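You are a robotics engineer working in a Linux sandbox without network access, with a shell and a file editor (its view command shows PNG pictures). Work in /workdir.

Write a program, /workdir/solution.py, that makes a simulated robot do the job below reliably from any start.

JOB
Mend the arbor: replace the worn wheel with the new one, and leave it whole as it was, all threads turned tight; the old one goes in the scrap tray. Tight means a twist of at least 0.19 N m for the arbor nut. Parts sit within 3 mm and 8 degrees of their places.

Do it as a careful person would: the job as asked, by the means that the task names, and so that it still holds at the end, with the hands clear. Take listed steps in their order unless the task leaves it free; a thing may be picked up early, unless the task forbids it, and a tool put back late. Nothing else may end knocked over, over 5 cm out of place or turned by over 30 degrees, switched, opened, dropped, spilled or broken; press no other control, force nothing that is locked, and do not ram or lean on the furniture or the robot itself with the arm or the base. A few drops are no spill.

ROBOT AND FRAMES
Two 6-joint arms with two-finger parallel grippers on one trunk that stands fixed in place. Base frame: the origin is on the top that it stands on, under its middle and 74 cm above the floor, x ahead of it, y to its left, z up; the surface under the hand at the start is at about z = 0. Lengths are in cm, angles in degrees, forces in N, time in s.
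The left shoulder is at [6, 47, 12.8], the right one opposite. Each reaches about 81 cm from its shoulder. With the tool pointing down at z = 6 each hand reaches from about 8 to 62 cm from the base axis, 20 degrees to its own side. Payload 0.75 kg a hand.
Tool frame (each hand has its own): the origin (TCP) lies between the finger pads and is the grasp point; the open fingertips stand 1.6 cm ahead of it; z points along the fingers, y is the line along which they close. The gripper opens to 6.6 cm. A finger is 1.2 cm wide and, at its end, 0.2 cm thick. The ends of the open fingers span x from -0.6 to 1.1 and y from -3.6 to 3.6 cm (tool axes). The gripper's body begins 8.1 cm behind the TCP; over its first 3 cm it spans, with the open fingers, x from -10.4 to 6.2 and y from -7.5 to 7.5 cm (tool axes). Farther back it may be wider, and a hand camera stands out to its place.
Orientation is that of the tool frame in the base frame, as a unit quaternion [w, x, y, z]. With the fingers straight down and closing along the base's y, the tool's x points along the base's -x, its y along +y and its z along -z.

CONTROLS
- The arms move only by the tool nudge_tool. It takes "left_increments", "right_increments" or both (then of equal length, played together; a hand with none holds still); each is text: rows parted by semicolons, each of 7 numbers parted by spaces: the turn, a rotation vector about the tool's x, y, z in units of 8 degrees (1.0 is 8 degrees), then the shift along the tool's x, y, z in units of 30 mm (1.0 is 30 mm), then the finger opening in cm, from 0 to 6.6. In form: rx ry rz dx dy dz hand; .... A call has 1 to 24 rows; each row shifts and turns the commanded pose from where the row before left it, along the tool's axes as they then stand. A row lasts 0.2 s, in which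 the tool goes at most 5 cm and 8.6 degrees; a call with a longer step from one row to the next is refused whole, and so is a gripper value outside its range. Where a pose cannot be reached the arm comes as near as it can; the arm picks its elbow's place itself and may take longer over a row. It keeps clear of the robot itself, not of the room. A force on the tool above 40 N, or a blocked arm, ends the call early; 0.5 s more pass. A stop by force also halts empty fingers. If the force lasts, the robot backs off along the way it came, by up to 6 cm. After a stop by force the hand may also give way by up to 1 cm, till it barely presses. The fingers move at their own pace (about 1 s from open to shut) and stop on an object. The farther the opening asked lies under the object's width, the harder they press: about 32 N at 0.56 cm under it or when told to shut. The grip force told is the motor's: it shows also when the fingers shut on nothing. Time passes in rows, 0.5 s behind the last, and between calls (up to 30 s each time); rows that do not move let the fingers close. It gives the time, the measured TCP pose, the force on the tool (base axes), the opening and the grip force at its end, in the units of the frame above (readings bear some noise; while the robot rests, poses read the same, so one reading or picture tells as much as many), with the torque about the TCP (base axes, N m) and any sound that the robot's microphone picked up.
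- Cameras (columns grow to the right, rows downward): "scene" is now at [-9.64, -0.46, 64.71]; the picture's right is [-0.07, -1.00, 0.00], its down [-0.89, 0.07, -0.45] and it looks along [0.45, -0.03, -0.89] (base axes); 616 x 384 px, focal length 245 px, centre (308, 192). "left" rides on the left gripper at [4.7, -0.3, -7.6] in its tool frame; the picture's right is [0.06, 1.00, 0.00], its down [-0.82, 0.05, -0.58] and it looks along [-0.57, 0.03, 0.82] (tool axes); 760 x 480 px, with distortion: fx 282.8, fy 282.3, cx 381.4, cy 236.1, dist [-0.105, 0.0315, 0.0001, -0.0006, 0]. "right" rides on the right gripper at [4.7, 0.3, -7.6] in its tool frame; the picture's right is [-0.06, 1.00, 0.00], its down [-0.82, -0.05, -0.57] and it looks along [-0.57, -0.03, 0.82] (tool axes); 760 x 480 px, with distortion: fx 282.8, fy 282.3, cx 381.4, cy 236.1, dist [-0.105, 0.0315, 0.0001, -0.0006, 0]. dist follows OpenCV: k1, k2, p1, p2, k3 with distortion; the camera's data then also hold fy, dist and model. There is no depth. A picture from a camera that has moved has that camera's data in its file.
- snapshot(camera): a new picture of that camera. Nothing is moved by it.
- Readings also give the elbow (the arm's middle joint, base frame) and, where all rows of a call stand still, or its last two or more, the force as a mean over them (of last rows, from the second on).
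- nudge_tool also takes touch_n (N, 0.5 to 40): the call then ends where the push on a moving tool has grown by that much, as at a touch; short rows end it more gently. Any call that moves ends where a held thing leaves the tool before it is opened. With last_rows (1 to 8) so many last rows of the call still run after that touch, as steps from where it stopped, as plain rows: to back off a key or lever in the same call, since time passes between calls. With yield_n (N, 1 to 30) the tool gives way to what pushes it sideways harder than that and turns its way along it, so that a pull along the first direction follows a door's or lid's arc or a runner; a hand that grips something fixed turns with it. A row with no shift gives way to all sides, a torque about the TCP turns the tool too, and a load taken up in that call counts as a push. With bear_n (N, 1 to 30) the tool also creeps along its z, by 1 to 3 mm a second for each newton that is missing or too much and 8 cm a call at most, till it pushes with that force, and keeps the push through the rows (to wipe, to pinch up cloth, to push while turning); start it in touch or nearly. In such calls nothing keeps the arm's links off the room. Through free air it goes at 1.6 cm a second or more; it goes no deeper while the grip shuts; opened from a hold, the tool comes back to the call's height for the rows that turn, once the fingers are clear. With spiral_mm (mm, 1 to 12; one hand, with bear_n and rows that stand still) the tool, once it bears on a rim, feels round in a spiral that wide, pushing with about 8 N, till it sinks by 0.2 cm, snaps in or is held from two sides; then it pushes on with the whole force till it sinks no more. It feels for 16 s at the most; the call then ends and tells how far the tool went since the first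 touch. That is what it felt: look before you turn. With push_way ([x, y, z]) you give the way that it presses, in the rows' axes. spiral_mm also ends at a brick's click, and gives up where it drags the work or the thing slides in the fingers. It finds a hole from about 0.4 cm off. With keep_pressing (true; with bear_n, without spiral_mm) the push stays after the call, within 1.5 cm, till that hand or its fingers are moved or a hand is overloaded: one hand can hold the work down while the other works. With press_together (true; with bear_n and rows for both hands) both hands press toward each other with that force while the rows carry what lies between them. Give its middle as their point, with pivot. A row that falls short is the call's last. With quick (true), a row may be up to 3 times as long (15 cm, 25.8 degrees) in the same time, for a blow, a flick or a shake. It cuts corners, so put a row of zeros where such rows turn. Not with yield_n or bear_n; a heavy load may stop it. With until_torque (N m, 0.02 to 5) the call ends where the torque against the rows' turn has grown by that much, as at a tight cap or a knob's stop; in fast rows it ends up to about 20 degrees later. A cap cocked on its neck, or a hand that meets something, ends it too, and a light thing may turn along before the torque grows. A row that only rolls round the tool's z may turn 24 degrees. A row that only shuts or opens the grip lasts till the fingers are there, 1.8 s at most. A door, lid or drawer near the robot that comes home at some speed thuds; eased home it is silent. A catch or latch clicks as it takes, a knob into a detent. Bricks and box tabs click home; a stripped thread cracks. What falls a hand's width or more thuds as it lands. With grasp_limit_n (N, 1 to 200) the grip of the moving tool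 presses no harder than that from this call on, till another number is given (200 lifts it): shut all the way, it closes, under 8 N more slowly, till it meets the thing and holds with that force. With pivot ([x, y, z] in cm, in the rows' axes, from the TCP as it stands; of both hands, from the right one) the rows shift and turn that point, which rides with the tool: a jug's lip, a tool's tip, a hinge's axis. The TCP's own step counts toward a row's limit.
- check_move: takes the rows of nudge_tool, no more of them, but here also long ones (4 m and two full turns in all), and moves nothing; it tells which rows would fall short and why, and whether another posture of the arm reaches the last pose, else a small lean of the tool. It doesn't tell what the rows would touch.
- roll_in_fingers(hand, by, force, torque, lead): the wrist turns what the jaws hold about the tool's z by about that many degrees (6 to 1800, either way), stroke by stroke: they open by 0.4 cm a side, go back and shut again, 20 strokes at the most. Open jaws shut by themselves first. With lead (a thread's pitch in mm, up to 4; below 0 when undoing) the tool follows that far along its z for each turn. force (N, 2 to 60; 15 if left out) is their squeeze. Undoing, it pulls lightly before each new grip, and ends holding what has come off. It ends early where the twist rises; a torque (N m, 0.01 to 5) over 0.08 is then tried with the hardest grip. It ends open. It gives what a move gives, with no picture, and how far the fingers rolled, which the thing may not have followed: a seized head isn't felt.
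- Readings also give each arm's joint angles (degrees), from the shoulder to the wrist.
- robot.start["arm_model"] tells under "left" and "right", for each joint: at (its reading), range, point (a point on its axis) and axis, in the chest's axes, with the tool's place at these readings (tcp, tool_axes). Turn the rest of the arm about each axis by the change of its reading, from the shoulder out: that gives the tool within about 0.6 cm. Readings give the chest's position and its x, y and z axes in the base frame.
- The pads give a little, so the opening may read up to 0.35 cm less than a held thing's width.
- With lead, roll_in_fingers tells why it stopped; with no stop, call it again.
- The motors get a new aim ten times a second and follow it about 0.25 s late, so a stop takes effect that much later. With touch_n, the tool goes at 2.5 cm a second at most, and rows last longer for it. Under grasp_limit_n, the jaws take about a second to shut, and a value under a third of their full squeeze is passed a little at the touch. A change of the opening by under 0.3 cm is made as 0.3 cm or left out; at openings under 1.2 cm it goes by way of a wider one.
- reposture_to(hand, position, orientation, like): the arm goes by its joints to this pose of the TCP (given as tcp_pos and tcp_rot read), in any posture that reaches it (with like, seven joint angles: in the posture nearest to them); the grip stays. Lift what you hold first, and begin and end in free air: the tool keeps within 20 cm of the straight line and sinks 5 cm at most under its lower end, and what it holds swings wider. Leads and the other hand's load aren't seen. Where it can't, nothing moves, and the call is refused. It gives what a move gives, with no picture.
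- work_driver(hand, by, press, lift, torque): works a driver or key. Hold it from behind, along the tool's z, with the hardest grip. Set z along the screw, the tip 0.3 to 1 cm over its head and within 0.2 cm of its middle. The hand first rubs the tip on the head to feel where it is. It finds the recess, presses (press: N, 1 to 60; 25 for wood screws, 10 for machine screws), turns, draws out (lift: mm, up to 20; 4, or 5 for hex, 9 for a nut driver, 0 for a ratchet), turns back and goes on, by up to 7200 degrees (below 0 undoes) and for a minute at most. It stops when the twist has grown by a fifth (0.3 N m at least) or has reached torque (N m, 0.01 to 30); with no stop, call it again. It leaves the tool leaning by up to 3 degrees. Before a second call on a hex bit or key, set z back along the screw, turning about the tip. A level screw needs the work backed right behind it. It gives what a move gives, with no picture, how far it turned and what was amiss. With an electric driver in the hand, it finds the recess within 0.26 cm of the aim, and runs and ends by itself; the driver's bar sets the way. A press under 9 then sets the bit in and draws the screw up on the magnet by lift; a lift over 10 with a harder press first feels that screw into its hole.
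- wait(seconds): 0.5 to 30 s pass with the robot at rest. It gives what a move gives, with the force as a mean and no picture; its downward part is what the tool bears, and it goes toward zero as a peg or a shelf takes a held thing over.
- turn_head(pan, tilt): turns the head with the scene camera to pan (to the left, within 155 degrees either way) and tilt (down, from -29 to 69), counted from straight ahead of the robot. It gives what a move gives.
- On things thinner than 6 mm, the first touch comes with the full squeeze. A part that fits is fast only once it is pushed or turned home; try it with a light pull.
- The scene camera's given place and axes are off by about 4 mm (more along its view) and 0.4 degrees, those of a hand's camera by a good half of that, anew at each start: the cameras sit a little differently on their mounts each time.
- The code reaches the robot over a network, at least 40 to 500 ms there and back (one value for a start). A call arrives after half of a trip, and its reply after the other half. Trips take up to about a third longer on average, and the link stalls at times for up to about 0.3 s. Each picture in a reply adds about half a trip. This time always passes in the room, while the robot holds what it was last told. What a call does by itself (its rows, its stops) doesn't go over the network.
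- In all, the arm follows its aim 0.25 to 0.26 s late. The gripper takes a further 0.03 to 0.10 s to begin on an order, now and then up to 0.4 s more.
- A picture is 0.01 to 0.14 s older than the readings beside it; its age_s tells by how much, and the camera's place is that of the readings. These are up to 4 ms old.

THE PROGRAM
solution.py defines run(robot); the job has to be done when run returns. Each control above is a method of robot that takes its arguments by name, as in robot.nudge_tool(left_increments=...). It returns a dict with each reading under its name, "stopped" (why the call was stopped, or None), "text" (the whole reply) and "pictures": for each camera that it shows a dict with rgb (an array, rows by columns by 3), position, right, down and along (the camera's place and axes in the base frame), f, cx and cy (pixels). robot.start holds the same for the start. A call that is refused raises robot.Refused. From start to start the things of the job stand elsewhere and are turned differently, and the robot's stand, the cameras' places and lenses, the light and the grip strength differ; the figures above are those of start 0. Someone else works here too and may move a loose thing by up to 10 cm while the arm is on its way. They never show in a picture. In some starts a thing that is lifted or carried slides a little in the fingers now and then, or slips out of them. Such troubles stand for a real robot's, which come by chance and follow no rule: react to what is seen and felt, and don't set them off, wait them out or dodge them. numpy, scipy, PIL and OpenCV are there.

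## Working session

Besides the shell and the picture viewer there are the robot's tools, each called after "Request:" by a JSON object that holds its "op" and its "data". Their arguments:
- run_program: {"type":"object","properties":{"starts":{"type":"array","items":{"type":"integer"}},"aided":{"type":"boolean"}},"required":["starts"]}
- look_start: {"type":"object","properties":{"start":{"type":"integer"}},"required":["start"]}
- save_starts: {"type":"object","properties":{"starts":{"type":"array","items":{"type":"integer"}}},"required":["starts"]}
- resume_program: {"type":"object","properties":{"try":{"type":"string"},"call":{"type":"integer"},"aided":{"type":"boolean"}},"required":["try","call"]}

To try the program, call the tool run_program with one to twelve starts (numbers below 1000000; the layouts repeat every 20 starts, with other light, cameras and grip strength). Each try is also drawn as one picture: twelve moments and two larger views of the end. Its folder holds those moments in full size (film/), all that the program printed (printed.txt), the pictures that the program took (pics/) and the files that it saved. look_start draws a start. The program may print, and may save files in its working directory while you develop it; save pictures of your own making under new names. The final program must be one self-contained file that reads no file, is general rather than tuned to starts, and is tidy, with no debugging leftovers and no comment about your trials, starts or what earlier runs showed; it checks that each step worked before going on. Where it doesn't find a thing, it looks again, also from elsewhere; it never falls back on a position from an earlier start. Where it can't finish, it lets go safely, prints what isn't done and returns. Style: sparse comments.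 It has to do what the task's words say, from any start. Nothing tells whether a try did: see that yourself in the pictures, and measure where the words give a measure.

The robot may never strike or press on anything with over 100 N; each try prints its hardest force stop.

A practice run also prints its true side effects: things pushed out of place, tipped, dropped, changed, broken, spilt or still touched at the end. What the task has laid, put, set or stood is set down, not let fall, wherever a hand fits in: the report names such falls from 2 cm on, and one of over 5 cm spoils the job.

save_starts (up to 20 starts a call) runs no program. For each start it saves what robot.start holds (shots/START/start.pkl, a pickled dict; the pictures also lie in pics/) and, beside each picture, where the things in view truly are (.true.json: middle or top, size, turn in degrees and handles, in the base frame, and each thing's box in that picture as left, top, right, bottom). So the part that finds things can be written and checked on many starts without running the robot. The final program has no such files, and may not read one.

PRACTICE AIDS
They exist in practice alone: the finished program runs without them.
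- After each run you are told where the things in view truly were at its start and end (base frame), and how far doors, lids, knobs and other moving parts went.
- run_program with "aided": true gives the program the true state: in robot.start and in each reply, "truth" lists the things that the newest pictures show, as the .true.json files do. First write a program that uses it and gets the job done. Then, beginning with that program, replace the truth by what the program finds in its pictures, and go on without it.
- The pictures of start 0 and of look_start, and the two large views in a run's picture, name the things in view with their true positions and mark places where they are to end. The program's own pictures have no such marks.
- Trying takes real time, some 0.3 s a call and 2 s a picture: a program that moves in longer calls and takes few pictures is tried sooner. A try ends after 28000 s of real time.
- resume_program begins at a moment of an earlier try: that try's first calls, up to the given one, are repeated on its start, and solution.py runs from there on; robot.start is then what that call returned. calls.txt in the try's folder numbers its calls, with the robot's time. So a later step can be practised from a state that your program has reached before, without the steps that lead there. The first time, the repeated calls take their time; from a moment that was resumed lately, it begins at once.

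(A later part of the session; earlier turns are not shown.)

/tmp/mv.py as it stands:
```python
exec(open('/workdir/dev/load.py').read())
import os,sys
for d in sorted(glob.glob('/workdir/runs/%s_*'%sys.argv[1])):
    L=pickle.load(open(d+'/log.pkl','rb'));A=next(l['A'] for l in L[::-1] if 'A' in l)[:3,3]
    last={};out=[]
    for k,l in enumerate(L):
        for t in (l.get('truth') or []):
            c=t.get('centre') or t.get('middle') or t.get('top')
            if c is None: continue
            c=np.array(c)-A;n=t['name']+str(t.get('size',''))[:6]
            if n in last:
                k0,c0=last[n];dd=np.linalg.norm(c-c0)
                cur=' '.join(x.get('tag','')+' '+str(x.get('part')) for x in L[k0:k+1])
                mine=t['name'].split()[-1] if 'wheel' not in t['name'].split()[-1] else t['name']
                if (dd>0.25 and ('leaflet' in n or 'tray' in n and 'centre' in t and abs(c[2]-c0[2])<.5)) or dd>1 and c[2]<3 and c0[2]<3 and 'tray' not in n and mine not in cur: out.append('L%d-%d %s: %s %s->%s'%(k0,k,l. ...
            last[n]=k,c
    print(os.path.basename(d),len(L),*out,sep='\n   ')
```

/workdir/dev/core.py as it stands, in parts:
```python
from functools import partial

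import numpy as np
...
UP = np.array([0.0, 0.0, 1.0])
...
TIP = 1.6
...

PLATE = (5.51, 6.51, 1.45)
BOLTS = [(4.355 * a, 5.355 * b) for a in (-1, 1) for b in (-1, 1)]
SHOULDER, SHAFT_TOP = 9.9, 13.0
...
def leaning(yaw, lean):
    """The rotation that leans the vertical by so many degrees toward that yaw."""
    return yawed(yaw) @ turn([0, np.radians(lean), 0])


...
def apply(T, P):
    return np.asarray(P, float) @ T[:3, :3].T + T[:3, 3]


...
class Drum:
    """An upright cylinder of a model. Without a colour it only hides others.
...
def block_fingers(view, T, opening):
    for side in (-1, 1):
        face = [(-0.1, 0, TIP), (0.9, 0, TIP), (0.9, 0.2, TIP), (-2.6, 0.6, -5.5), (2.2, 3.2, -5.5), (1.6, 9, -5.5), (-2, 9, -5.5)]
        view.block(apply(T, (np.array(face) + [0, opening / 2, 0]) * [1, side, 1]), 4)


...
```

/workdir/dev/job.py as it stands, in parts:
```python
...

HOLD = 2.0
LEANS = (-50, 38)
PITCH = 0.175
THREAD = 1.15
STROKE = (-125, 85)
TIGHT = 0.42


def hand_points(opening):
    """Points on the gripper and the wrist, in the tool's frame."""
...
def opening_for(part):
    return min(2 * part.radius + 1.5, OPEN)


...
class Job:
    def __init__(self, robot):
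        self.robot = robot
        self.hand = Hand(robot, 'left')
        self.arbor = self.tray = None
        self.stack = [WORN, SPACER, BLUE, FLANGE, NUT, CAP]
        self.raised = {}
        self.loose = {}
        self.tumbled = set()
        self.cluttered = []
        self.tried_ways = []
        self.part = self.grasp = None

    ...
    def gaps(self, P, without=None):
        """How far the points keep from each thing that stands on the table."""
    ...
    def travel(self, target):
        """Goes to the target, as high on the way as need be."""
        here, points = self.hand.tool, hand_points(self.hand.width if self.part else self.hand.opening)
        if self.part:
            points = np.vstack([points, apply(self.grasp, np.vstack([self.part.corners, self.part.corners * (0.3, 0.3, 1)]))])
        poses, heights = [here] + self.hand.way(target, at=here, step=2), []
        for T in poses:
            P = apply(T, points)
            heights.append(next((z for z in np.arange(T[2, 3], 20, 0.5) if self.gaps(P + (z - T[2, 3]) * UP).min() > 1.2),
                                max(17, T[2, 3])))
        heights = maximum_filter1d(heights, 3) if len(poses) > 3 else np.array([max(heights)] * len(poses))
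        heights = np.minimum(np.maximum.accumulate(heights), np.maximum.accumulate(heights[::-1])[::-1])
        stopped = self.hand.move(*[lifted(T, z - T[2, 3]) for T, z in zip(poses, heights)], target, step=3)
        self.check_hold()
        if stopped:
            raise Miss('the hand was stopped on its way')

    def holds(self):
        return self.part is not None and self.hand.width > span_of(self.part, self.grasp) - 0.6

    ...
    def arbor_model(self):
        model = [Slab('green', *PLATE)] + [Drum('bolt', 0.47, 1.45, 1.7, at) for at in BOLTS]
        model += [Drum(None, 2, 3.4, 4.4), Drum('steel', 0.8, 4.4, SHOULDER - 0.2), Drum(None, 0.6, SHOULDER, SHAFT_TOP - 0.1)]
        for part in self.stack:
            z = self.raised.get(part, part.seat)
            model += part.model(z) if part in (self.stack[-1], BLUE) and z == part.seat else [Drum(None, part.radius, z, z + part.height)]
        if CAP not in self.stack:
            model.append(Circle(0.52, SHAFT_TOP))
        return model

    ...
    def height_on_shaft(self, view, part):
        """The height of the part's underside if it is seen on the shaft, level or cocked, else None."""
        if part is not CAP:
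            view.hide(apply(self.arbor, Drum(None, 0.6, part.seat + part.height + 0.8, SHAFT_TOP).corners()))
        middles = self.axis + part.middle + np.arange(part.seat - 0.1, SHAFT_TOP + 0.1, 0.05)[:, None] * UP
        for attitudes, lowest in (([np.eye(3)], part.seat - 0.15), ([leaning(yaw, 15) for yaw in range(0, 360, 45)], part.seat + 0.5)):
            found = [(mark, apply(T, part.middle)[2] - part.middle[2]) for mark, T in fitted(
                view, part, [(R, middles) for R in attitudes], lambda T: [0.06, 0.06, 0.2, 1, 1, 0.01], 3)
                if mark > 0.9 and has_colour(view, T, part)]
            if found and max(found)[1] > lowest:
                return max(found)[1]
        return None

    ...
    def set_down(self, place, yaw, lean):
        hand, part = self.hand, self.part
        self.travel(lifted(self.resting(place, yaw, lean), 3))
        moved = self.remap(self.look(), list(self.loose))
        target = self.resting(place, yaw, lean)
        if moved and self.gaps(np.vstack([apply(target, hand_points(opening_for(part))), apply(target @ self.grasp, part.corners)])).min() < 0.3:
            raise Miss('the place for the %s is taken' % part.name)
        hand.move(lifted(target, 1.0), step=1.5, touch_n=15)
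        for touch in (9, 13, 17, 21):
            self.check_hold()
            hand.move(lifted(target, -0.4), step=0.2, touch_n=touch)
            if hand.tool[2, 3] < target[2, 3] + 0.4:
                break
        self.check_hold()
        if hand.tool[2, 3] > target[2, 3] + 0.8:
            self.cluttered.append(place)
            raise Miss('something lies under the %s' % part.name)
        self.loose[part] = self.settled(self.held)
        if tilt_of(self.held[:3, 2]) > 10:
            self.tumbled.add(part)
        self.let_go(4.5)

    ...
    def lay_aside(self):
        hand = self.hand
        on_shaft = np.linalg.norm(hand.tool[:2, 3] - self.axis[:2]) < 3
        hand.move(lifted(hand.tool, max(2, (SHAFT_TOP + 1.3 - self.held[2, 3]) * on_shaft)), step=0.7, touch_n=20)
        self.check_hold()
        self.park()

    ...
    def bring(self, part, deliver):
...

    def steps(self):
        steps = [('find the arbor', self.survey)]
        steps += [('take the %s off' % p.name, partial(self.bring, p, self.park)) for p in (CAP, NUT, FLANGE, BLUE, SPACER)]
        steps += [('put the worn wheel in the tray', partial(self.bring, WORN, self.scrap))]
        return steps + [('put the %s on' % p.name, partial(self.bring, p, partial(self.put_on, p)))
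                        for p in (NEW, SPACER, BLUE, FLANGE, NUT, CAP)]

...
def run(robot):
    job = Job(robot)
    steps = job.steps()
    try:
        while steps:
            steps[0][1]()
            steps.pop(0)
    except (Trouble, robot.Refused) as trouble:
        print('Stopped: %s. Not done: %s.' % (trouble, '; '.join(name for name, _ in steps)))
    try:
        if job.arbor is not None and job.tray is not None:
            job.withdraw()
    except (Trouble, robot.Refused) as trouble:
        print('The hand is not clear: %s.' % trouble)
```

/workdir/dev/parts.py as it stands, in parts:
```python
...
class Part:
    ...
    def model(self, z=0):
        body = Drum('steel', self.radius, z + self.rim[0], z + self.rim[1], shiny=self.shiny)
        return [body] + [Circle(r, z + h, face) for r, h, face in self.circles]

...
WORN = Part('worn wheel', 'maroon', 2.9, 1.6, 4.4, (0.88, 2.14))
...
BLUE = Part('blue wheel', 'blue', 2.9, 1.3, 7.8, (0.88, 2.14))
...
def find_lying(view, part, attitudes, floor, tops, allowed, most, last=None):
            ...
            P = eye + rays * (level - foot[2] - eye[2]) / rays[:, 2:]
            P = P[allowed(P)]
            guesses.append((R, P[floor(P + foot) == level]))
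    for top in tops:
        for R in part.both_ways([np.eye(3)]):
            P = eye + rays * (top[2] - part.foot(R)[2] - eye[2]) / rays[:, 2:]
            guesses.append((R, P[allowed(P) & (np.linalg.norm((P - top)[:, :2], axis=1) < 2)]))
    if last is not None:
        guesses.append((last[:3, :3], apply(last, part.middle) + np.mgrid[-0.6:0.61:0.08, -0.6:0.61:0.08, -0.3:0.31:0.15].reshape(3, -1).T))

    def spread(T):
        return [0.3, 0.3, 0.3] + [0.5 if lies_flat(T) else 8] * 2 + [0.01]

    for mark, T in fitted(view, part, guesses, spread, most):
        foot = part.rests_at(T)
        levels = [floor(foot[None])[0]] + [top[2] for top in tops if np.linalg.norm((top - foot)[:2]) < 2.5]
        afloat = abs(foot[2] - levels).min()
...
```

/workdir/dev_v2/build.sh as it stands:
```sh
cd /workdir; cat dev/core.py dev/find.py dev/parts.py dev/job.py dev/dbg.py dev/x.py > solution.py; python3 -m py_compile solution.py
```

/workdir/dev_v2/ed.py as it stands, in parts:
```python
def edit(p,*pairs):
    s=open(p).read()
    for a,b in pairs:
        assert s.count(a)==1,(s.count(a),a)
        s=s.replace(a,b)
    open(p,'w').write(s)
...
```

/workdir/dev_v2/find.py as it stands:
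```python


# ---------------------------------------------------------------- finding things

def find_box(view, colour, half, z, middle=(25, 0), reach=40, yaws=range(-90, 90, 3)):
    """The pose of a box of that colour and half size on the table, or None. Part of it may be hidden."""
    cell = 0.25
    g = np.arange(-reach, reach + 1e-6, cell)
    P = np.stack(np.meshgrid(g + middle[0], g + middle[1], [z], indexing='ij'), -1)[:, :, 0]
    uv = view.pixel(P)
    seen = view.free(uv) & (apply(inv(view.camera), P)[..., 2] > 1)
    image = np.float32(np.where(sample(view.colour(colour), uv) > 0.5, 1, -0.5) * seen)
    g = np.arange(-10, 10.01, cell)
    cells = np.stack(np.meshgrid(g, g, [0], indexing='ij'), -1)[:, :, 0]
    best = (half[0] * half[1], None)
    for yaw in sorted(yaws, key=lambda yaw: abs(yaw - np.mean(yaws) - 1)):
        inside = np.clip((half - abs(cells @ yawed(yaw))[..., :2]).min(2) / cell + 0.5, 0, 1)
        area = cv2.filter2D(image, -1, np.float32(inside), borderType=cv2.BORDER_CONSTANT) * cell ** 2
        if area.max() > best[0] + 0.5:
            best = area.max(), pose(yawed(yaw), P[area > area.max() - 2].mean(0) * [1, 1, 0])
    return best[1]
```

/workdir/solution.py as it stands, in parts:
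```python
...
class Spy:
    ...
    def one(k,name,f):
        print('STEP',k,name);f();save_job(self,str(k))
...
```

```bash
cd /workdir && for d in runs/028_*; do echo "$(basename $d) snap:$(grep -c 'heard: snap' $d/debug.txt) twist: $(grep ' twist ' $d/debug.txt | awk '{printf "%s:%s ",$2,$3}' | tail -c 150)"; done; grep -h ">> " runs/028_*/debug.txt | sed -e 's/.*>> #[0-9]* //' -e 's/row [0-9]*/row N/' | cut -c1-90 | sort | uniq -c | sort -rn | head -20; grep -h "REMAP" runs/028_*/debug.txt; python3 /tmp/mv.py 028 | grep -v "^   [0-9]" | cut -c1-130
```

```text
028_start54 snap:1 twist: -14:0.14 -16:0.45 
028_start55 snap:1 twist: 14:0.17 11:0.26 9:0.31 7:0.35 5:0.33 3:0.30 1:0.35 -1:0.39 -2:0.35 -5:0.41 -6:0.47 
028_start56 snap:1 twist: 1:0.33 -1:0.38 -3:0.38 -4:0.39 -7:0.39 -8:0.41 -9:0.67 
028_start57 snap:1 twist: 11:0.23 9:0.29 7:0.35 5:0.40 3:0.40 1:0.37 -1:0.40 -1:0.58 
028_start58 snap:1 twist: 8:0.21 5:0.34 3:0.34 1:0.39 -1:0.39 -3:0.37 -4:0.48 
028_start59 snap:1 twist: 33:0.17 30:0.37 28:0.37 26:0.38 25:0.36 23:0.42 20:0.41 19:0.40 18:0.52 
028_start60 snap:1 twist: 46:0.21 42:0.33 41:0.34 39:0.37 37:0.32 33:0.10 30:0.12 27:0.24 24:0.34 23:0.32 21:0.41 19:0.45 
028_start61 snap:1 twist: 16:0.13 14:0.33 12:0.39 10:0.43 
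028_start62 snap:1 twist: 59:0.28 57:0.37 55:0.41 53:0.37 51:0.40 49:0.42 48:0.51 
028_start63 snap:1 twist: 5:0.20 3:0.40 1:0.34 -1:0.37 -3:0.44 
028_start64 snap:1 twist: 28:0.40 27:0.59 
028_start65 snap:1 twist: 3:0.15 1:0.41 -1:0.39 -3:0.34 -3:0.57 
    134 stopped in row N (left hand): touch
     12 stopped in row N (left hand): the torque grew by the amount asked; the commanded pose is n
     12 heard: pop
     10 heard: snap
      1 the left tool went since the first touch: [0.17, -0.46, -7.43]
      1 the left tool went since the first touch: [0.04, 0.14, -2.22] / stopped in row N (left han
      1 the left tool went since the first touch: [0.03, 0.23, -6.65] / stopped in row N (left han
      1 the left tool went since the first touch: [0.01, 0.05, -1.46] / stopped in row N (left han
      1 the left tool went since the first touch: [-0.21, 0.02, -0.36]
      1 the left tool went since the first touch: [-0.15, 0.03, -0.84] / stopped in row N (left ha
      1 the left tool went since the first touch: [-0.13, 0.03, -3.92] / stopped in row N (left ha
      1 the left tool went since the first touch: [-0.1, 0.1, 0.0]
      1 the left tool went since the first touch: [-0.1, -0.04, -0.72] / stopped in row N (left ha
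      1 the left tool went since the first touch: [-0.09, 0.04, -0.91] / heard: snap / stopped in 
      1 the left tool went since the first touch: [-0.05, 0.09, -0.84] / heard: snap / stopped in 
      1 the left tool went since the first touch: [-0.05, 0.05, -0.8] / stopped in row N (left han
      1 the left tool went since the first touch: [-0.03, 0.06, -1.52] / stopped in row N (left ha
      1 the left tool went since the first touch: [-0.02, 0.02, -0.25] / stopped in row N (left ha
      1 stopped in row N (left hand): the held thing left the tool; the commanded pose is now the 
028_start54
028_start55
028_start56
028_start57
028_start58
028_start59
028_start60
028_start61
028_start62
028_start63
028_start64
028_start65
```

```bash
cd /workdir && cat > /tmp/e10.py <<'EOF'
exec(open('dev/ed.py').read())
edit('dev/job.py',
('''    def steps(self):
''','''    def discard_worn(self):
        """Once the worn wheel is off the shaft, trouble with it needn't keep the arbor from being mended."""
        try:
            self.bring(WORN, self.scrap)
        except Trouble as trouble:
            if WORN in self.stack:
                raise
            print('Not done: set the worn wheel down in the tray (%s).' % trouble)
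            if self.holds():
                self.lay_aside()
            self.part = None

    def steps(self):
'''),
("partial(self.bring, WORN, self.scrap))]","self.discard_worn)]"),
)
EOF
python3 /tmp/e10.py; cat dev/core.py dev/find.py dev/parts.py dev/job.py > /tmp/final.py; python3 - <<'EOF'
import re,ast
s=open('/tmp/final.py').read()
t=ast.parse(s)
names={n.name for n in ast.walk(t) if isinstance(n,(ast.FunctionDef,ast.ClassDef))}|{x.id for n in t.body if isinstance(n,ast.Assign) for tt in n.targets for x in ast.walk(tt) if isinstance(x,ast.Name)}|{n.attr for n in ast.walk(t) if isinstance(n,ast.Attribute) and isinstance(n.ctx,ast.Store)}
print([n for n in names if len(re.findall(r'\b%s\b'%n,s))<2])
print(len(s.splitlines()),[ (i+1,len(l)) for i,l in enumerate(s.splitlines()) if len(l)>130])
EOF
sed -n '/    def lying(/,/    def holds_well/p' dev/job.py
```

```text
['run']
1544 [(382, 131), (745, 140), (864, 131), (919, 138), (988, 135), (1280, 145)]
    def lying(self, view, part, allowed, most, last=None):
        attitudes = part.attitudes() if part in self.tumbled else [np.eye(3)]
        tops = [self.place_of(p) + p.height / 2 * UP for p, T in self.loose.items()
                if part in self.tumbled and p is not part and lies_flat(T)]
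        return find_lying(view, part, attitudes, self.floor, tops, allowed, most, last)

    def refresh(self, view, part, doubtful=False):
        """Tells whether the loose part is seen where it is thought to lie, and corrects its pose."""
        near, tumbled = self.place_of(part), part in self.tumbled
        for mark, T in self.lying(view, part, lambda P: np.linalg.norm((P - near)[:, :2], axis=1) < 2.5,
                                  *((10, self.loose[part]) if tumbled else (1,))):
            if mark > 1.0 and has_colour(view, T, part) if tumbled or doubtful else mark > 0.8:
                self.loose[part] = T
                return True
        return False

    def candidates(self, view, part, near, reach, least=0.9):
        """Poses, best first, in which the part may lie within reach of a place."""
        def allowed(P):
            far = [np.linalg.norm(P[:, :2] - at[:2], axis=1) for at in (near, self.axis, (0, 0), self.hand.points[0])]
            return (far[0] < reach) & (far[1] > 3) & (far[2] > 5.5) & (far[3] > 9) & (P[:, 0] < self.axis[0] + 16)

        poses = []
        for mark, T in self.lying(view, part, allowed, 20):
            if mark > least and has_colour(view, T, part) and all(np.linalg.norm(gap(T, U)[:3]) > 3 for U in poses):
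                poses.append(T)
        return poses

    def remap(self, view, parts):
        """Masks the arbor and these loose parts, following those that have moved. Tells whether any has."""
        for drum in ((2.1, 3.4, 4.4), (0.8, 4.4, SHAFT_TOP)):
            view.hide(apply(self.arbor, Drum(None, *drum).corners()))
        for part in self.stack:
            view.hide(self.axis + part.seat * UP + part.corners)
        before = {p: self.place_of(p) for p in parts}
        missing = [p for p in parts if view.shows(before[p]) and not self.refresh(view, p, True)]
        for part in sorted(parts, key=lambda p: p in missing):
            if part in missing:
                self.loose[part] = (self.candidates(view, part, before[part], 12, 1.25) + [self.loose[part]])[0]
            view.hide(apply(self.loose[part], part.corners))
        return any(np.linalg.norm(self.place_of(p) - before[p]) > 1.2 for p in parts)

    def spot(self, view, part, near, reach, on_others=False):
        self.remap(view, [p for p in self.loose if p is not part and not on_others])
        return self.candidates(view, part, near, reach)

    def lookouts(self, near):
        """Poses from which to search: first around the given place, then all over the table."""
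        places = np.mgrid[3:37:11, -18:75:18].reshape(2, -1).T
        places = sorted(places, key=lambda p: np.linalg.norm(p - near[:2]))
        views = [(near, 19, yaw) for yaw in (0, -90, 75)] + [(p, 22, yaw) for yaw in (0, -110) for p in places]
        for place, z, yaw in views:
            T = over(place, z, yaw)
            if self.hand.reaches(T) and self.gaps(apply(T, hand_points(OPEN))).min() > 2:
                yield T

    def search(self, part, near):
        """Looks for a loose part till the hand hovers over it. Gives the yaw and lean for taking it."""
        lookouts = list(self.lookouts(near))
        for k, lookout in enumerate(lookouts[:6] + lookouts):
            self.loose.pop(part, None)
            self.travel(lookout)
            for T in self.spot(self.look(), part, lookout[:3, 3], 32, on_others=6 <= k < 10)[:2]:
                self.loose[part] = T
                way = self.approach(part)
                if way:
                    return way
            self.tumbled.add(part)
        raise Trouble('the %s is not found where it can be taken' % part.name)

    # ------------------------------------------------------------ taking

    def close_on(self, part, grasp=pose(DOWN, PAD + HOLD * UP)):
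        span = span_of(part, grasp)
        self.hand.grip(span - 0.8)
        if abs(self.hand.width - span + 0.1) > 0.35:
            raise Miss('the fingers did not close on the %s' % part.name)
        self.part, self.grasp = part, grasp

    def tips_clear(self, tool, opening, by):
        """The pose, lifted till the fingertips stand so far over the floor."""
        tips = apply(tool, [(x, y, TIP) for x in (-0.6, 1.1) for y in (-opening / 2 - 0.3, 0, opening / 2 + 0.3)])
        return lifted(tool, max(0, (self.floor(tips) + by - tips[:, 2]).max()))

    def grasp_pose(self, part, yaw, lean):
        """The tool's pose for taking a loose part. On a tilted part, the yaw is set square to its axis."""
        T = self.loose[part]
        if not lies_flat(T):
            sector = 90 if on_rim(T) else 180
            yaw += (bearing(T[:3, 2]) - yaw + sector / 2) % sector - sector / 2
        foot = part.rests_at(T)
        tool = over(self.place_of(part), self.place_of(part)[2], yaw, lean) @ shift(0, 0, -1)
        return self.tips_clear(tool, opening_for(part), HOLD - TIP + foot[2] - self.floor(foot[None])[0])

    def best_grasp(self, part):
        """The yaw and lean that leave the most room and best serve to set the part right, or None."""
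        points, choices = hand_points(opening_for(part)), []
        T = self.loose[part]
        for yaw in range(-165, 166, 15) if lies_flat(T) else bearing(T[:3, 2]) + np.arange(0, 360, 90 if on_rim(T) else 180):
            for lean in (0, 12, 24, 31, LEANS[1], -12, -24):
                tool = self.grasp_pose(part, yaw, lean)
                grasp = inv(tool) @ T
                slant = slant_of(part, grasp)
                gaps = self.gaps(apply(tool, points), part)
                cost = (np.maximum(2 - gaps, 0) ** 2).sum() / 3 + 10 * np.maximum(-gaps, 0).sum()
                cost += 10 * max(apply(grasp, part.middle)[2] - TIP, 0) + abs(lean) / 60 + abs(yaw_of(tool)) / 200
                cost += abs(slant + righting_lean(part, slant)) / 30 + (abs(slant) > 8)
                cost += 0.4 * sum(abs(yaw_of(tool) - y) < 25 and lean == l for y, l in self.tried_ways)
                choices.append((cost, yaw_of(tool), lean))
        for cost, yaw, lean in sorted(choices):
            tool = self.grasp_pose(part, yaw, lean)
            if cost < 20 and all(map(self.hand.reaches, (tool, tool @ shift(0, 0, -7), lifted(tool, 10)))):
                return yaw, lean
        return None

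    def hover(self, part, target, room):
        """The pose back along the fingers at which they stand so far clear of the loose part."""
        return target @ shift(0, 0, apply(inv(target) @ self.loose[part], part.corners)[:, 2].min() - TIP - room)

    def approach(self, part):
        """Hovers over a loose part, following it if it has moved. Gives the yaw and lean for taking it, or None."""
        rechecked = False
        for _ in range(6):
            way = self.best_grasp(part)
            if way is None:
                return None
            for close, room, slack in ((False, 5.5, 1.5), (True, 1.2, 0.8)):
                place, axis = self.place_of(part), self.loose[part][:3, 2]
                above = self.hover(part, self.grasp_pose(part, *way), room)
                edge_on = by_faces(inv(above) @ self.loose[part])
                if edge_on and not close:
                    above = above @ shift(0, np.copysign(10, above[:3, 1] @ (self.hand.points[0] - place)), 0)
                self.travel(above)
                if edge_on and close:
                    return way
                view = self.look()
                if self.refresh(view, part):
                    if not close and self.remap(view, [p for p in self.loose if p is not part]):
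                        break
                else:
                    found = self.spot(view, part, place, 13)
                    if found:
                        self.loose[part] = found[0]
                    elif close and not rechecked:
                        rechecked = True
                        break
                    elif part in self.tumbled or not close:
                        self.tried_ways.append(way)
                        return None
                alike = axis @ self.loose[part][:3, 2]
                if np.linalg.norm(self.place_of(part) - place) > slack or (alike if part.one_way else abs(alike)) < 0.96:
                    break
            else:
                return way
        return None

    def pick(self, part):
        hand, near = self.hand, self.place_of(part) if part in self.loose else self.axis + (0, 14, 0)
        hand.opening = opening_for(part)
        way = part in self.loose and self.approach(part) or self.search(part, near)
        self.tried_ways.append(way)
        target = self.grasp_pose(part, *way)
        hand.settle(self.hover(part, target, 0.7), 0.08)
        if all(hand.move(target, step=0.4, touch_n=touch) for touch in (12, 15, 18)):
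            if apply(inv(target), hand.tool[:3, 3])[2] < -0.6:
                raise Miss('the fingers came down on the %s' % part.name)
            hand.move(lifted(hand.tool, 0.15))
        self.close_on(part, in_fingers(part, inv(hand.tool) @ self.loose[part]))
        del self.loose[part]
        self.tried_ways = []
        hand.move(lifted(target, 3.5), step=1)
        self.check_hold()

    def holds_well(self):
```

```bash
cd /workdir && cat > /tmp/e11.py <<'EOF'
exec(open('dev/ed.py').read())
edit('dev/core.py',
("from functools import partial\n",'''"""Mends the arbor with the left hand.

Models of the arbor and its parts are fitted to the hand camera's pictures, which also shows how far the arm's readings
are off. The stack is taken down part by part, the worn wheel is set in the tray, and the stack is rebuilt on the new one.
"""
from functools import partial
'''),
("        face = [(-0.1, 0, TIP), (0.9, 0, TIP), (0.9, 0.2, TIP), (-2.6, 0.6, -5.5), (2.2, 3.2, -5.5), (1.6, 9, -5.5), (-2, 9, -5.5)]",
 "        face = [(-0.1, 0, TIP), (0.9, 0, TIP), (0.9, 0.2, TIP),\n                (-2.6, 0.6, -5.5), (2.2, 3.2, -5.5), (1.6, 9, -5.5), (-2, 9, -5.5)]"),
("PLATE = (5.51, 6.51, 1.45)\n","# Boxes are given by half their length, half their width and their height.\nPLATE = (5.51, 6.51, 1.45)\n"),
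)
edit('dev/parts.py',
("        guesses.append((last[:3, :3], apply(last, part.middle) + np.mgrid[-0.6:0.61:0.08, -0.6:0.61:0.08, -0.3:0.31:0.15].reshape(3, -1).T))",
 "        around = np.mgrid[-0.6:0.61:0.08, -0.6:0.61:0.08, -0.3:0.31:0.15].reshape(3, -1).T\n        guesses.append((last[:3, :3], apply(last, part.middle) + around))"))
edit('dev/job.py',
("HOLD = 2.0\nLEANS = (-50, 38)\nPITCH = 0.175\nTHREAD = 1.15\nSTROKE = (-125, 85)\nTIGHT = 0.42\n",
'''HOLD = 2.0            # height of the TCP over a held part's underside
LEANS = (-50, 38)     # how far the tool can lean at the table
PITCH = 0.175
THREAD = 1.15         # how far the nut rises till it is free
STROKE = (-125, 85)   # the tool's yaw at the ends of a stroke on the nut
TIGHT = 0.42          # N m as read, with a margin for the wrist's friction
'''),
("        self.raised = {}\n        self.loose = {}\n        self.tumbled = set()\n        self.cluttered = []\n",
 "        self.raised = {}       # heights of parts on the shaft that are off their seats\n        self.loose = {}        # poses of parts on the table\n        self.tumbled = set()   # parts that may lie any way up\n        self.cluttered = []\n"),
("            heights.append(next((z for z in np.arange(T[2, 3], 20, 0.5) if self.gaps(P + (z - T[2, 3]) * UP).min() > 1.2),\n                                max(17, T[2, 3])))",
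 "            clear = (z for z in np.arange(T[2, 3], 20, 0.5) if self.gaps(P + (z - T[2, 3]) * UP).min() > 1.2)\n            heights.append(next(clear, max(17, T[2, 3])))"),
("            model += part.model(z) if part in (self.stack[-1], BLUE) and z == part.seat else [Drum(None, part.radius, z, z + part.height)]",
 "            shows = part in (self.stack[-1], BLUE) and z == part.seat\n            model += part.model(z) if shows else [Drum(None, part.radius, z, z + part.height)]"),
("        for attitudes, lowest in (([np.eye(3)], part.seat - 0.15), ([leaning(yaw, 15) for yaw in range(0, 360, 45)], part.seat + 0.5)):",
 "        cocked = [leaning(yaw, 15) for yaw in range(0, 360, 45)]\n        for attitudes, lowest in (([np.eye(3)], part.seat - 0.15), (cocked, part.seat + 0.5)):"),
("        if moved and self.gaps(np.vstack([apply(target, hand_points(opening_for(part))), apply(target @ self.grasp, part.corners)])).min() < 0.3:",
 "        points = np.vstack([hand_points(opening_for(part)), apply(self.grasp, part.corners)])\n        if moved and self.gaps(apply(target, points)).min() < 0.3:"),
("                if edge_on and not close:\n","                # Seen edge-on a part is hard to know, so it is then looked at from aside.\n                if edge_on and not close:\n"),
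("    except (Trouble, robot.Refused) as trouble:\n        print('Stopped","    except Exception as trouble:\n        print('Stopped"),
("    except (Trouble, robot.Refused) as trouble:\n        print('The hand","    except Exception as trouble:\n        print('The hand"),
)
EOF
python3 /tmp/e11.py; echo 'cd /workdir; cat dev/core.py dev/find.py dev/parts.py dev/job.py > solution.py; python3 -m py_compile solution.py' > dev/final.sh; sh dev/final.sh; awk 'length>130' solution.py; grep -n "print(\|open(\|pickle\|truth" solution.py; grep -n "#" solution.py | grep -v -- "-----" | cut -c1-140
```

```text
        drums += [(self.place_of(p), p.radius, apply(T, p.corners)[:, 2].max()) for p, T in self.loose.items() if p is not without]
1507:                print('%s; trying again' % miss)
1518:            print('Not done: set the worn wheel down in the tray (%s).' % trouble)
1551:        print('Stopped: %s. Not done: %s.' % (trouble, '; '.join(name for name, _ in steps)))
1556:        print('The hand is not clear: %s.' % trouble)
23:# Boxes are given by half their length, half their width and their height.
665:    # The first curve, the other edge of the near wall, often doesn't show.
676:        # Both can look grey, but the nut is bluer, and its bore and wall stay dark.
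778:HOLD = 2.0            # height of the TCP over a held part's underside
779:LEANS = (-50, 38)     # how far the tool can lean at the table
781:THREAD = 1.15         # how far the nut rises till it is free
782:STROKE = (-125, 85)   # the tool's yaw at the ends of a stroke on the nut
783:TIGHT = 0.42          # N m as read, with a margin for the wrist's friction
840:        self.raised = {}       # heights of parts on the shaft that are off their seats
841:        self.loose = {}        # poses of parts on the table
842:        self.tumbled = set()   # parts that may lie any way up
877:        # The leaflet leans back behind the arbor and whatever lies on the table.
1136:                # Seen edge-on a part is hard to know, so it is then looked at from aside.
```

Request:
{"op": "run_program", "data": {"starts": [106,107,108,109,110,111,112,113,114,115,116,117]}}

```text
start 106: the program ran to its end; ended at 656 s after 430 calls; force stops 0; side effects: none; picture: runs/029_start106/film.png
truly, at the start (base frame, cm): new wheel middle [16.3, 19.9, 0.8], turned -47.0 degrees; blue wheel middle [27.0, 10.0, 8.5], turned -90.0 degrees; arbor flange middle [27.0, 10.0, 9.6], turned -90.0 degrees; arbor nut middle [27.0, 10.0, 10.9], turned -90.0 degrees; thread cap middle [27.0, 10.0, 12.7], turned -90.0 degrees; worn wheel middle [27.0, 10.0, 5.2], turned -90.0 degrees; scrap tray top [27.0, -10.0, 0.4], turned -90.0 degrees; scrap tray middle [27.0, -10.0, 1.4], turned -90.0 degrees; leaflet middle [52.2, 7.4, 13.3], turned -92.0 degrees
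truly, at the end (base frame, cm): arbor flange middle [27.0, 10.0, 3.9], turned -90.0 degrees; new wheel middle [27.0, 10.0, 5.2], turned -47.0 degrees; wheel spacer middle [27.1, 10.0, 6.9], turned -90.0 degrees; blue wheel middle [27.0, 10.0, 8.5], turned -91.0 degrees; arbor flange middle [27.0, 10.1, 9.6], turned -90.0 degrees; arbor nut middle [27.0, 10.0, 10.9], turned -144.0 degrees; thread cap middle [27.0, 10.0, 12.7], turned -89.0 degrees; worn wheel middle [27.9, -10.3, 1.2], turned 176.0 degrees; scrap tray top [27.0, -10.0, 0.4], turned -90.0 degrees; leaflet middle [52.2, 7.4, 13.3], turned -92.0 degrees; scrap tray middle [27.0, -10.0, 1.4], turned -90.0 degrees

start 107: the program ran to its end; ended at 720 s after 464 calls; force stops 0; side effects: none; picture: runs/029_start107/film.png
truly, at the start (base frame, cm): new wheel middle [19.2, 20.2, 0.8], turned -112.0 degrees; blue wheel middle [22.0, 10.0, 8.5], turned -90.0 degrees; arbor flange middle [22.0, 10.0, 9.6], turned -90.0 degrees; arbor nut middle [22.0, 10.0, 10.9], turned -90.0 degrees; thread cap middle [22.0, 10.0, 12.7], turned -90.0 degrees; worn wheel middle [22.0, 10.0, 5.2], turned -90.0 degrees; scrap tray top [22.0, -10.0, 0.4], turned -90.0 degrees; scrap tray middle [22.0, -10.0, 1.4], turned -90.0 degrees; leaflet middle [53.1, 23.6, 13.3], turned -101.0 degrees
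truly, at the end (base frame, cm): new wheel middle [22.0, 10.0, 5.2], turned 173.0 degrees; blue wheel middle [22.0, 10.1, 8.5], turned -91.0 degrees; arbor flange middle [22.0, 10.1, 9.6], turned -89.0 degrees; arbor nut middle [22.0, 10.0, 10.9], turned -156.0 degrees; thread cap middle [22.0, 10.0, 12.7], turned -91.0 degrees; worn wheel middle [22.7, -10.1, 1.2], turned -180.0 degrees; scrap tray top [22.0, -10.0, 0.4], turned -90.0 degrees; leaflet middle [53.1, 23.6, 13.3], turned -101.0 degrees; scrap tray middle [22.0, -10.0, 1.4], turned -90.0 degrees
the nut sticks on the shaft; trying again

start 108: the program ran to its end; ended at 777 s after 437 calls; force stops 0; side effects: none; picture: runs/029_start108/film.png
truly, at the start (base frame, cm): new wheel middle [12.2, 23.8, 0.8], turned -9.0 degrees; blue wheel middle [22.0, 10.0, 8.5], turned -90.0 degrees; arbor flange middle [22.0, 10.0, 9.6], turned -90.0 degrees; arbor nut middle [22.0, 10.0, 10.9], turned -90.0 degrees; thread cap middle [22.0, 10.0, 12.7], turned -90.0 degrees; worn wheel middle [22.0, 10.0, 5.2], turned -90.0 degrees; scrap tray top [22.0, -10.0, 0.4], turned -90.0 degrees; scrap tray middle [22.0, -10.0, 1.4], turned -90.0 degrees; leaflet middle [49.9, 5.3, 13.3], turned -74.0 degrees
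truly, at the end (base frame, cm): new wheel middle [22.0, 10.0, 5.2], turned -9.0 degrees; blue wheel middle [22.0, 10.0, 8.5], turned -89.0 degrees; arbor flange middle [22.0, 10.1, 9.6], turned -89.0 degrees; arbor nut middle [22.0, 10.0, 10.9], turned -161.0 degrees; thread cap middle [22.0, 10.0, 12.7], turned -91.0 degrees; worn wheel middle [22.6, -10.8, 1.2], turned 180.0 degrees; scrap tray top [22.0, -10.0, 0.4], turned -90.0 degrees; leaflet middle [49.9, 5.3, 13.3], turned -74.0 degrees; scrap tray middle [22.0, -10.0, 1.4], turned -90.0 degrees

start 109: the program ran to its end; ended at 721 s after 483 calls; force stops 0; side effects: none; picture: runs/029_start109/film.png
truly, at the start (base frame, cm): new wheel middle [36.6, 6.8, 0.8], turned 58.0 degrees; blue wheel middle [27.0, 5.0, 8.5], turned -90.0 degrees; arbor flange middle [27.0, 5.0, 9.6], turned -90.0 degrees; arbor nut middle [27.0, 5.0, 10.9], turned -90.0 degrees; thread cap middle [27.0, 5.0, 12.7], turned -90.0 degrees; worn wheel middle [27.0, 5.0, 5.2], turned -90.0 degrees; scrap tray top [27.0, -15.0, 0.4], turned -90.0 degrees; scrap tray middle [27.0, -15.0, 1.4], turned -90.0 degrees; leaflet middle [57.9, 5.9, 13.3], turned -99.0 degrees
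truly, at the end (base frame, cm): arbor flange middle [27.0, 5.0, 3.9], turned -90.0 degrees; new wheel middle [27.0, 5.0, 5.2], turned 58.0 degrees; wheel spacer middle [27.0, 5.0, 6.9], turned -75.0 degrees; blue wheel middle [27.0, 5.0, 8.5], turned -90.0 degrees; arbor flange middle [27.0, 5.1, 9.6], turned -90.0 degrees; arbor nut middle [27.0, 5.0, 10.9], turned 177.0 degrees; thread cap middle [27.0, 5.0, 12.7], turned -90.0 degrees; worn wheel middle [27.8, -14.3, 1.2], turned 176.0 degrees; scrap tray top [27.0, -15.0, 0.4], turned -90.0 degrees; scrap tray middle [27.0, -15.0, 1.4], turned -90.0 degrees; leaflet middle [57.9, 5.9, 13.3], turned -99.0 degrees

start 110: the program ran to its end; ended at 775 s after 449 calls; force stops 0; side effects: none; picture: runs/029_start110/film.png
truly, at the start (base frame, cm): new wheel middle [16.9, 32.1, 0.8], turned -9.0 degrees; blue wheel middle [22.0, 5.0, 8.5], turned -90.0 degrees; arbor flange middle [22.0, 5.0, 9.6], turned -90.0 degrees; arbor nut middle [22.0, 5.0, 10.9], turned -90.0 degrees; thread cap middle [22.0, 5.0, 12.7], turned -90.0 degrees; worn wheel middle [22.0, 5.0, 5.2], turned -90.0 degrees; scrap tray top [22.0, -15.0, 0.4], turned -90.0 degrees; leaflet middle [47.2, 8.5, 13.3], turned -96.0 degrees; scrap tray middle [22.0, -15.0, 1.4], turned -90.0 degrees
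truly, at the end (base frame, cm): new wheel middle [22.0, 5.0, 5.2], turned -10.0 degrees; blue wheel middle [22.0, 4.9, 8.5], turned -91.0 degrees; arbor flange middle [22.0, 4.9, 9.6], turned -91.0 degrees; arbor nut middle [22.0, 5.0, 10.9], turned -159.0 degrees; thread cap middle [22.0, 5.0, 12.7], turned -90.0 degrees; worn wheel middle [22.4, -14.8, 1.2], turned 180.0 degrees; scrap tray top [22.0, -15.0, 0.4], turned -90.0 degrees; leaflet middle [47.2, 8.5, 13.3], turned -96.0 degrees; scrap tray middle [22.0, -15.0, 1.4], turned -90.0 degrees

start 111: the program ran to its end; ended at 641 s after 448 calls; force stops 0; side effects: none; picture: runs/029_start111/film.png
truly, at the start (base frame, cm): new wheel middle [33.9, 23.6, 0.8], turned -130.0 degrees; blue wheel middle [27.0, 10.0, 8.5], turned -90.0 degrees; arbor flange middle [27.0, 10.0, 9.6], turned -90.0 degrees; arbor nut middle [27.0, 10.0, 10.9], turned -90.0 degrees; thread cap middle [27.0, 10.0, 12.7], turned -90.0 degrees; worn wheel middle [27.0, 10.0, 5.2], turned -90.0 degrees; scrap tray top [27.0, -10.0, 0.4], turned -90.0 degrees; scrap tray middle [27.0, -10.0, 1.4], turned -90.0 degrees; leaflet middle [56.4, 17.7, 13.3], turned -98.0 degrees
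truly, at the end (base frame, cm): arbor flange middle [27.0, 10.0, 3.9], turned -90.0 degrees; new wheel middle [27.0, 10.0, 5.2], turned 35.0 degrees; wheel spacer middle [27.1, 10.0, 6.9], turned -90.0 degrees; blue wheel middle [27.0, 9.9, 8.5], turned -90.0 degrees; arbor flange middle [27.0, 9.9, 9.6], turned -89.0 degrees; arbor nut middle [27.0, 10.0, 10.9], turned -161.0 degrees; thread cap middle [27.0, 10.0, 12.7], turned -91.0 degrees; worn wheel middle [27.8, -10.1, 1.2], turned -179.0 degrees; scrap tray top [27.0, -10.0, 0.4], turned -90.0 degrees; leaflet middle [56.4, 17.7, 13.3], turned -98.0 degrees; scrap tray middle [27.0, -10.0, 1.4], turned -90.0 degrees

start 112: the program ran to its end; ended at 638 s after 423 calls; force stops 0; side effects: none; picture: runs/029_start112/film.png
truly, at the start (base frame, cm): new wheel middle [28.5, 28.3, 0.8], turned 59.0 degrees; blue wheel middle [22.0, 10.0, 8.5], turned -90.0 degrees; arbor flange middle [22.0, 10.0, 9.6], turned -90.0 degrees; arbor nut middle [22.0, 10.0, 10.9], turned -90.0 degrees; thread cap middle [22.0, 10.0, 12.7], turned -90.0 degrees; worn wheel middle [22.0, 10.0, 5.2], turned -90.0 degrees; scrap tray top [22.0, -10.0, 0.4], turned -90.0 degrees; scrap tray middle [22.0, -10.0, 1.4], turned -90.0 degrees; leaflet middle [52.0, 28.0, 13.3], turned -100.0 degrees
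truly, at the end (base frame, cm): new wheel middle [22.0, 10.0, 5.2], turned -136.0 degrees; blue wheel middle [22.0, 10.0, 8.5], turned -105.0 degrees; arbor flange middle [22.1, 10.0, 9.6], turned -90.0 degrees; arbor nut middle [22.0, 10.0, 10.9], turned -146.0 degrees; thread cap middle [22.0, 10.0, 12.7], turned -90.0 degrees; worn wheel middle [22.4, -10.3, 1.2], turned 180.0 degrees; scrap tray top [22.0, -10.0, 0.4], turned -90.0 degrees; leaflet middle [52.0, 28.0, 13.3], turned -100.0 degrees; scrap tray middle [22.0, -10.0, 1.4], turned -90.0 degrees

start 113: the program ran to its end; ended at 674 s after 453 calls; force stops 0; side effects: none; picture: runs/029_start113/film.png
truly, at the start (base frame, cm): new wheel middle [8.3, 11.4, 0.8], turned -48.0 degrees; blue wheel middle [22.0, 10.0, 8.5], turned -90.0 degrees; arbor flange middle [22.0, 10.0, 9.6], turned -90.0 degrees; arbor nut middle [22.0, 10.0, 10.9], turned -90.0 degrees; thread cap middle [22.0, 10.0, 12.7], turned -90.0 degrees; worn wheel middle [22.0, 10.0, 5.2], turned -90.0 degrees; scrap tray top [22.0, -10.0, 0.4], turned -90.0 degrees; scrap tray middle [22.0, -10.0, 1.4], turned -90.0 degrees; leaflet middle [50.5, 13.1, 13.3], turned -82.0 degrees
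truly, at the end (base frame, cm): new wheel middle [22.0, 10.0, 5.2], turned -48.0 degrees; blue wheel middle [22.0, 10.0, 8.5], turned -97.0 degrees; arbor flange middle [22.0, 10.1, 9.6], turned -91.0 degrees; arbor nut middle [22.0, 10.0, 10.9], turned -171.0 degrees; thread cap middle [22.0, 10.0, 12.7], turned -27.0 degrees; worn wheel middle [22.5, -11.0, 1.2], turned 176.0 degrees; scrap tray top [22.0, -10.0, 0.4], turned -90.0 degrees; leaflet middle [50.5, 13.1, 13.3], turned -82.0 degrees; scrap tray middle [22.0, -10.0, 1.4], turned -90.0 degrees
the blue wheel left the fingers; trying again

start 114: the program ran to its end; ended at 652 s after 435 calls; force stops 0; side effects: none; picture: runs/029_start114/film.png
truly, at the start (base frame, cm): new wheel middle [7.8, 18.0, 0.8], turned 9.0 degrees; blue wheel middle [22.0, 10.0, 8.5], turned -90.0 degrees; arbor flange middle [22.0, 10.0, 9.6], turned -90.0 degrees; arbor nut middle [22.0, 10.0, 10.9], turned -90.0 degrees; thread cap middle [22.0, 10.0, 12.7], turned -90.0 degrees; worn wheel middle [22.0, 10.0, 5.2], turned -90.0 degrees; scrap tray top [22.0, -10.0, 0.4], turned -90.0 degrees; leaflet middle [45.3, 20.2, 13.3], turned -97.0 degrees; scrap tray middle [22.0, -10.0, 1.4], turned -90.0 degrees
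truly, at the end (base frame, cm): new wheel middle [22.0, 10.0, 5.2], turned 10.0 degrees; blue wheel middle [22.0, 10.0, 8.5], turned -91.0 degrees; arbor flange middle [22.0, 10.0, 9.6], turned -90.0 degrees; arbor nut middle [22.0, 10.0, 10.9], turned -174.0 degrees; thread cap middle [22.0, 10.0, 12.7], turned -91.0 degrees; worn wheel middle [22.6, -10.6, 1.2], turned 180.0 degrees; scrap tray top [22.0, -10.0, 0.4], turned -90.0 degrees; leaflet middle [45.3, 20.2, 13.3], turned -97.0 degrees; scrap tray middle [22.0, -10.0, 1.4], turned -90.0 degrees

start 115: the program ran to its end; ended at 694 s after 427 calls; force stops 0; side effects: none; picture: runs/029_start115/film.png
truly, at the start (base frame, cm): new wheel middle [20.2, 32.4, 0.8], turned 61.0 degrees; blue wheel middle [22.0, 10.0, 8.5], turned -90.0 degrees; arbor flange middle [22.0, 10.0, 9.6], turned -90.0 degrees; arbor nut middle [22.0, 10.0, 10.9], turned -90.0 degrees; thread cap middle [22.0, 10.0, 12.7], turned -90.0 degrees; worn wheel middle [22.0, 10.0, 5.2], turned -90.0 degrees; scrap tray top [22.0, -10.0, 0.4], turned -90.0 degrees; scrap tray middle [22.0, -10.0, 1.4], turned -90.0 degrees; leaflet middle [45.0, 7.4, 13.3], turned -106.0 degrees
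truly, at the end (base frame, cm): arbor flange middle [22.0, 10.0, 3.9], turned -90.0 degrees; new wheel middle [22.0, 10.0, 5.2], turned 61.0 degrees; wheel spacer middle [22.0, 9.9, 6.9], turned -90.0 degrees; blue wheel middle [22.0, 9.9, 8.5], turned -90.0 degrees; arbor flange middle [22.0, 10.0, 9.6], turned -97.0 degrees; arbor nut middle [22.0, 10.0, 10.9], turned -146.0 degrees; thread cap middle [22.0, 10.0, 12.7], turned -91.0 degrees; worn wheel middle [22.9, -11.0, 1.2], turned 180.0 degrees; scrap tray top [22.0, -10.0, 0.4], turned -90.0 degrees; leaflet middle [45.0, 7.4, 13.3], turned -106.0 degrees; scrap tray middle [22.0, -10.0, 1.4], turned -90.0 degrees

start 116: the program ran to its end; ended at 628 s after 420 calls; force stops 0; side effects: none; picture: runs/029_start116/film.png
truly, at the start (base frame, cm): new wheel middle [27.1, 23.8, 0.8], turned -38.0 degrees; blue wheel middle [22.0, 10.0, 8.5], turned -90.0 degrees; arbor flange middle [22.0, 10.0, 9.6], turned -90.0 degrees; arbor nut middle [22.0, 10.0, 10.9], turned -90.0 degrees; thread cap middle [22.0, 10.0, 12.7], turned -90.0 degrees; worn wheel middle [22.0, 10.0, 5.2], turned -90.0 degrees; scrap tray top [22.0, -10.0, 0.4], turned -90.0 degrees; leaflet middle [49.3, 18.8, 13.3], turned -102.0 degrees; scrap tray middle [22.0, -10.0, 1.4], turned -90.0 degrees
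truly, at the end (base frame, cm): arbor flange middle [22.0, 9.9, 3.9], turned -90.0 degrees; new wheel middle [22.0, 10.0, 5.2], turned 131.0 degrees; blue wheel middle [22.0, 10.0, 8.5], turned -91.0 degrees; arbor flange middle [22.0, 10.1, 9.6], turned -90.0 degrees; arbor nut middle [22.0, 10.0, 10.9], turned -148.0 degrees; thread cap middle [22.0, 10.0, 12.7], turned -90.0 degrees; worn wheel middle [22.7, -11.2, 1.2], turned 180.0 degrees; scrap tray top [22.0, -10.0, 0.4], turned -90.0 degrees; leaflet middle [49.3, 18.8, 13.3], turned -102.0 degrees; scrap tray middle [22.0, -10.0, 1.4], turned -90.0 degrees

start 117: the program ran to its end; ended at 637 s after 425 calls; force stops 0; side effects: none; picture: runs/029_start117/film.png
truly, at the start (base frame, cm): new wheel middle [15.7, 25.8, 0.8], turned -8.0 degrees; blue wheel middle [22.0, 10.0, 8.5], turned -90.0 degrees; arbor flange middle [22.0, 10.0, 9.6], turned -90.0 degrees; arbor nut middle [22.0, 10.0, 10.9], turned -90.0 degrees; thread cap middle [22.0, 10.0, 12.7], turned -90.0 degrees; worn wheel middle [22.0, 10.0, 5.2], turned -90.0 degrees; scrap tray top [22.0, -10.0, 0.4], turned -90.0 degrees; scrap tray middle [22.0, -10.0, 1.4], turned -90.0 degrees; leaflet middle [52.6, 6.7, 13.3], turned -82.0 degrees
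truly, at the end (base frame, cm): new wheel middle [22.0, 10.0, 5.2], turned -9.0 degrees; blue wheel middle [22.1, 10.0, 8.5], turned -90.0 degrees; arbor flange middle [22.0, 10.0, 9.6], turned -90.0 degrees; arbor nut middle [22.0, 10.0, 10.9], turned -167.0 degrees; thread cap middle [22.0, 10.0, 12.7], turned -91.0 degrees; worn wheel middle [22.6, -10.9, 1.2], turned 180.0 degrees; scrap tray top [22.0, -10.0, 0.4], turned -90.0 degrees; scrap tray middle [22.0, -10.0, 1.4], turned -90.0 degrees; leaflet middle [52.6, 6.7, 13.3], turned -82.0 degrees
```

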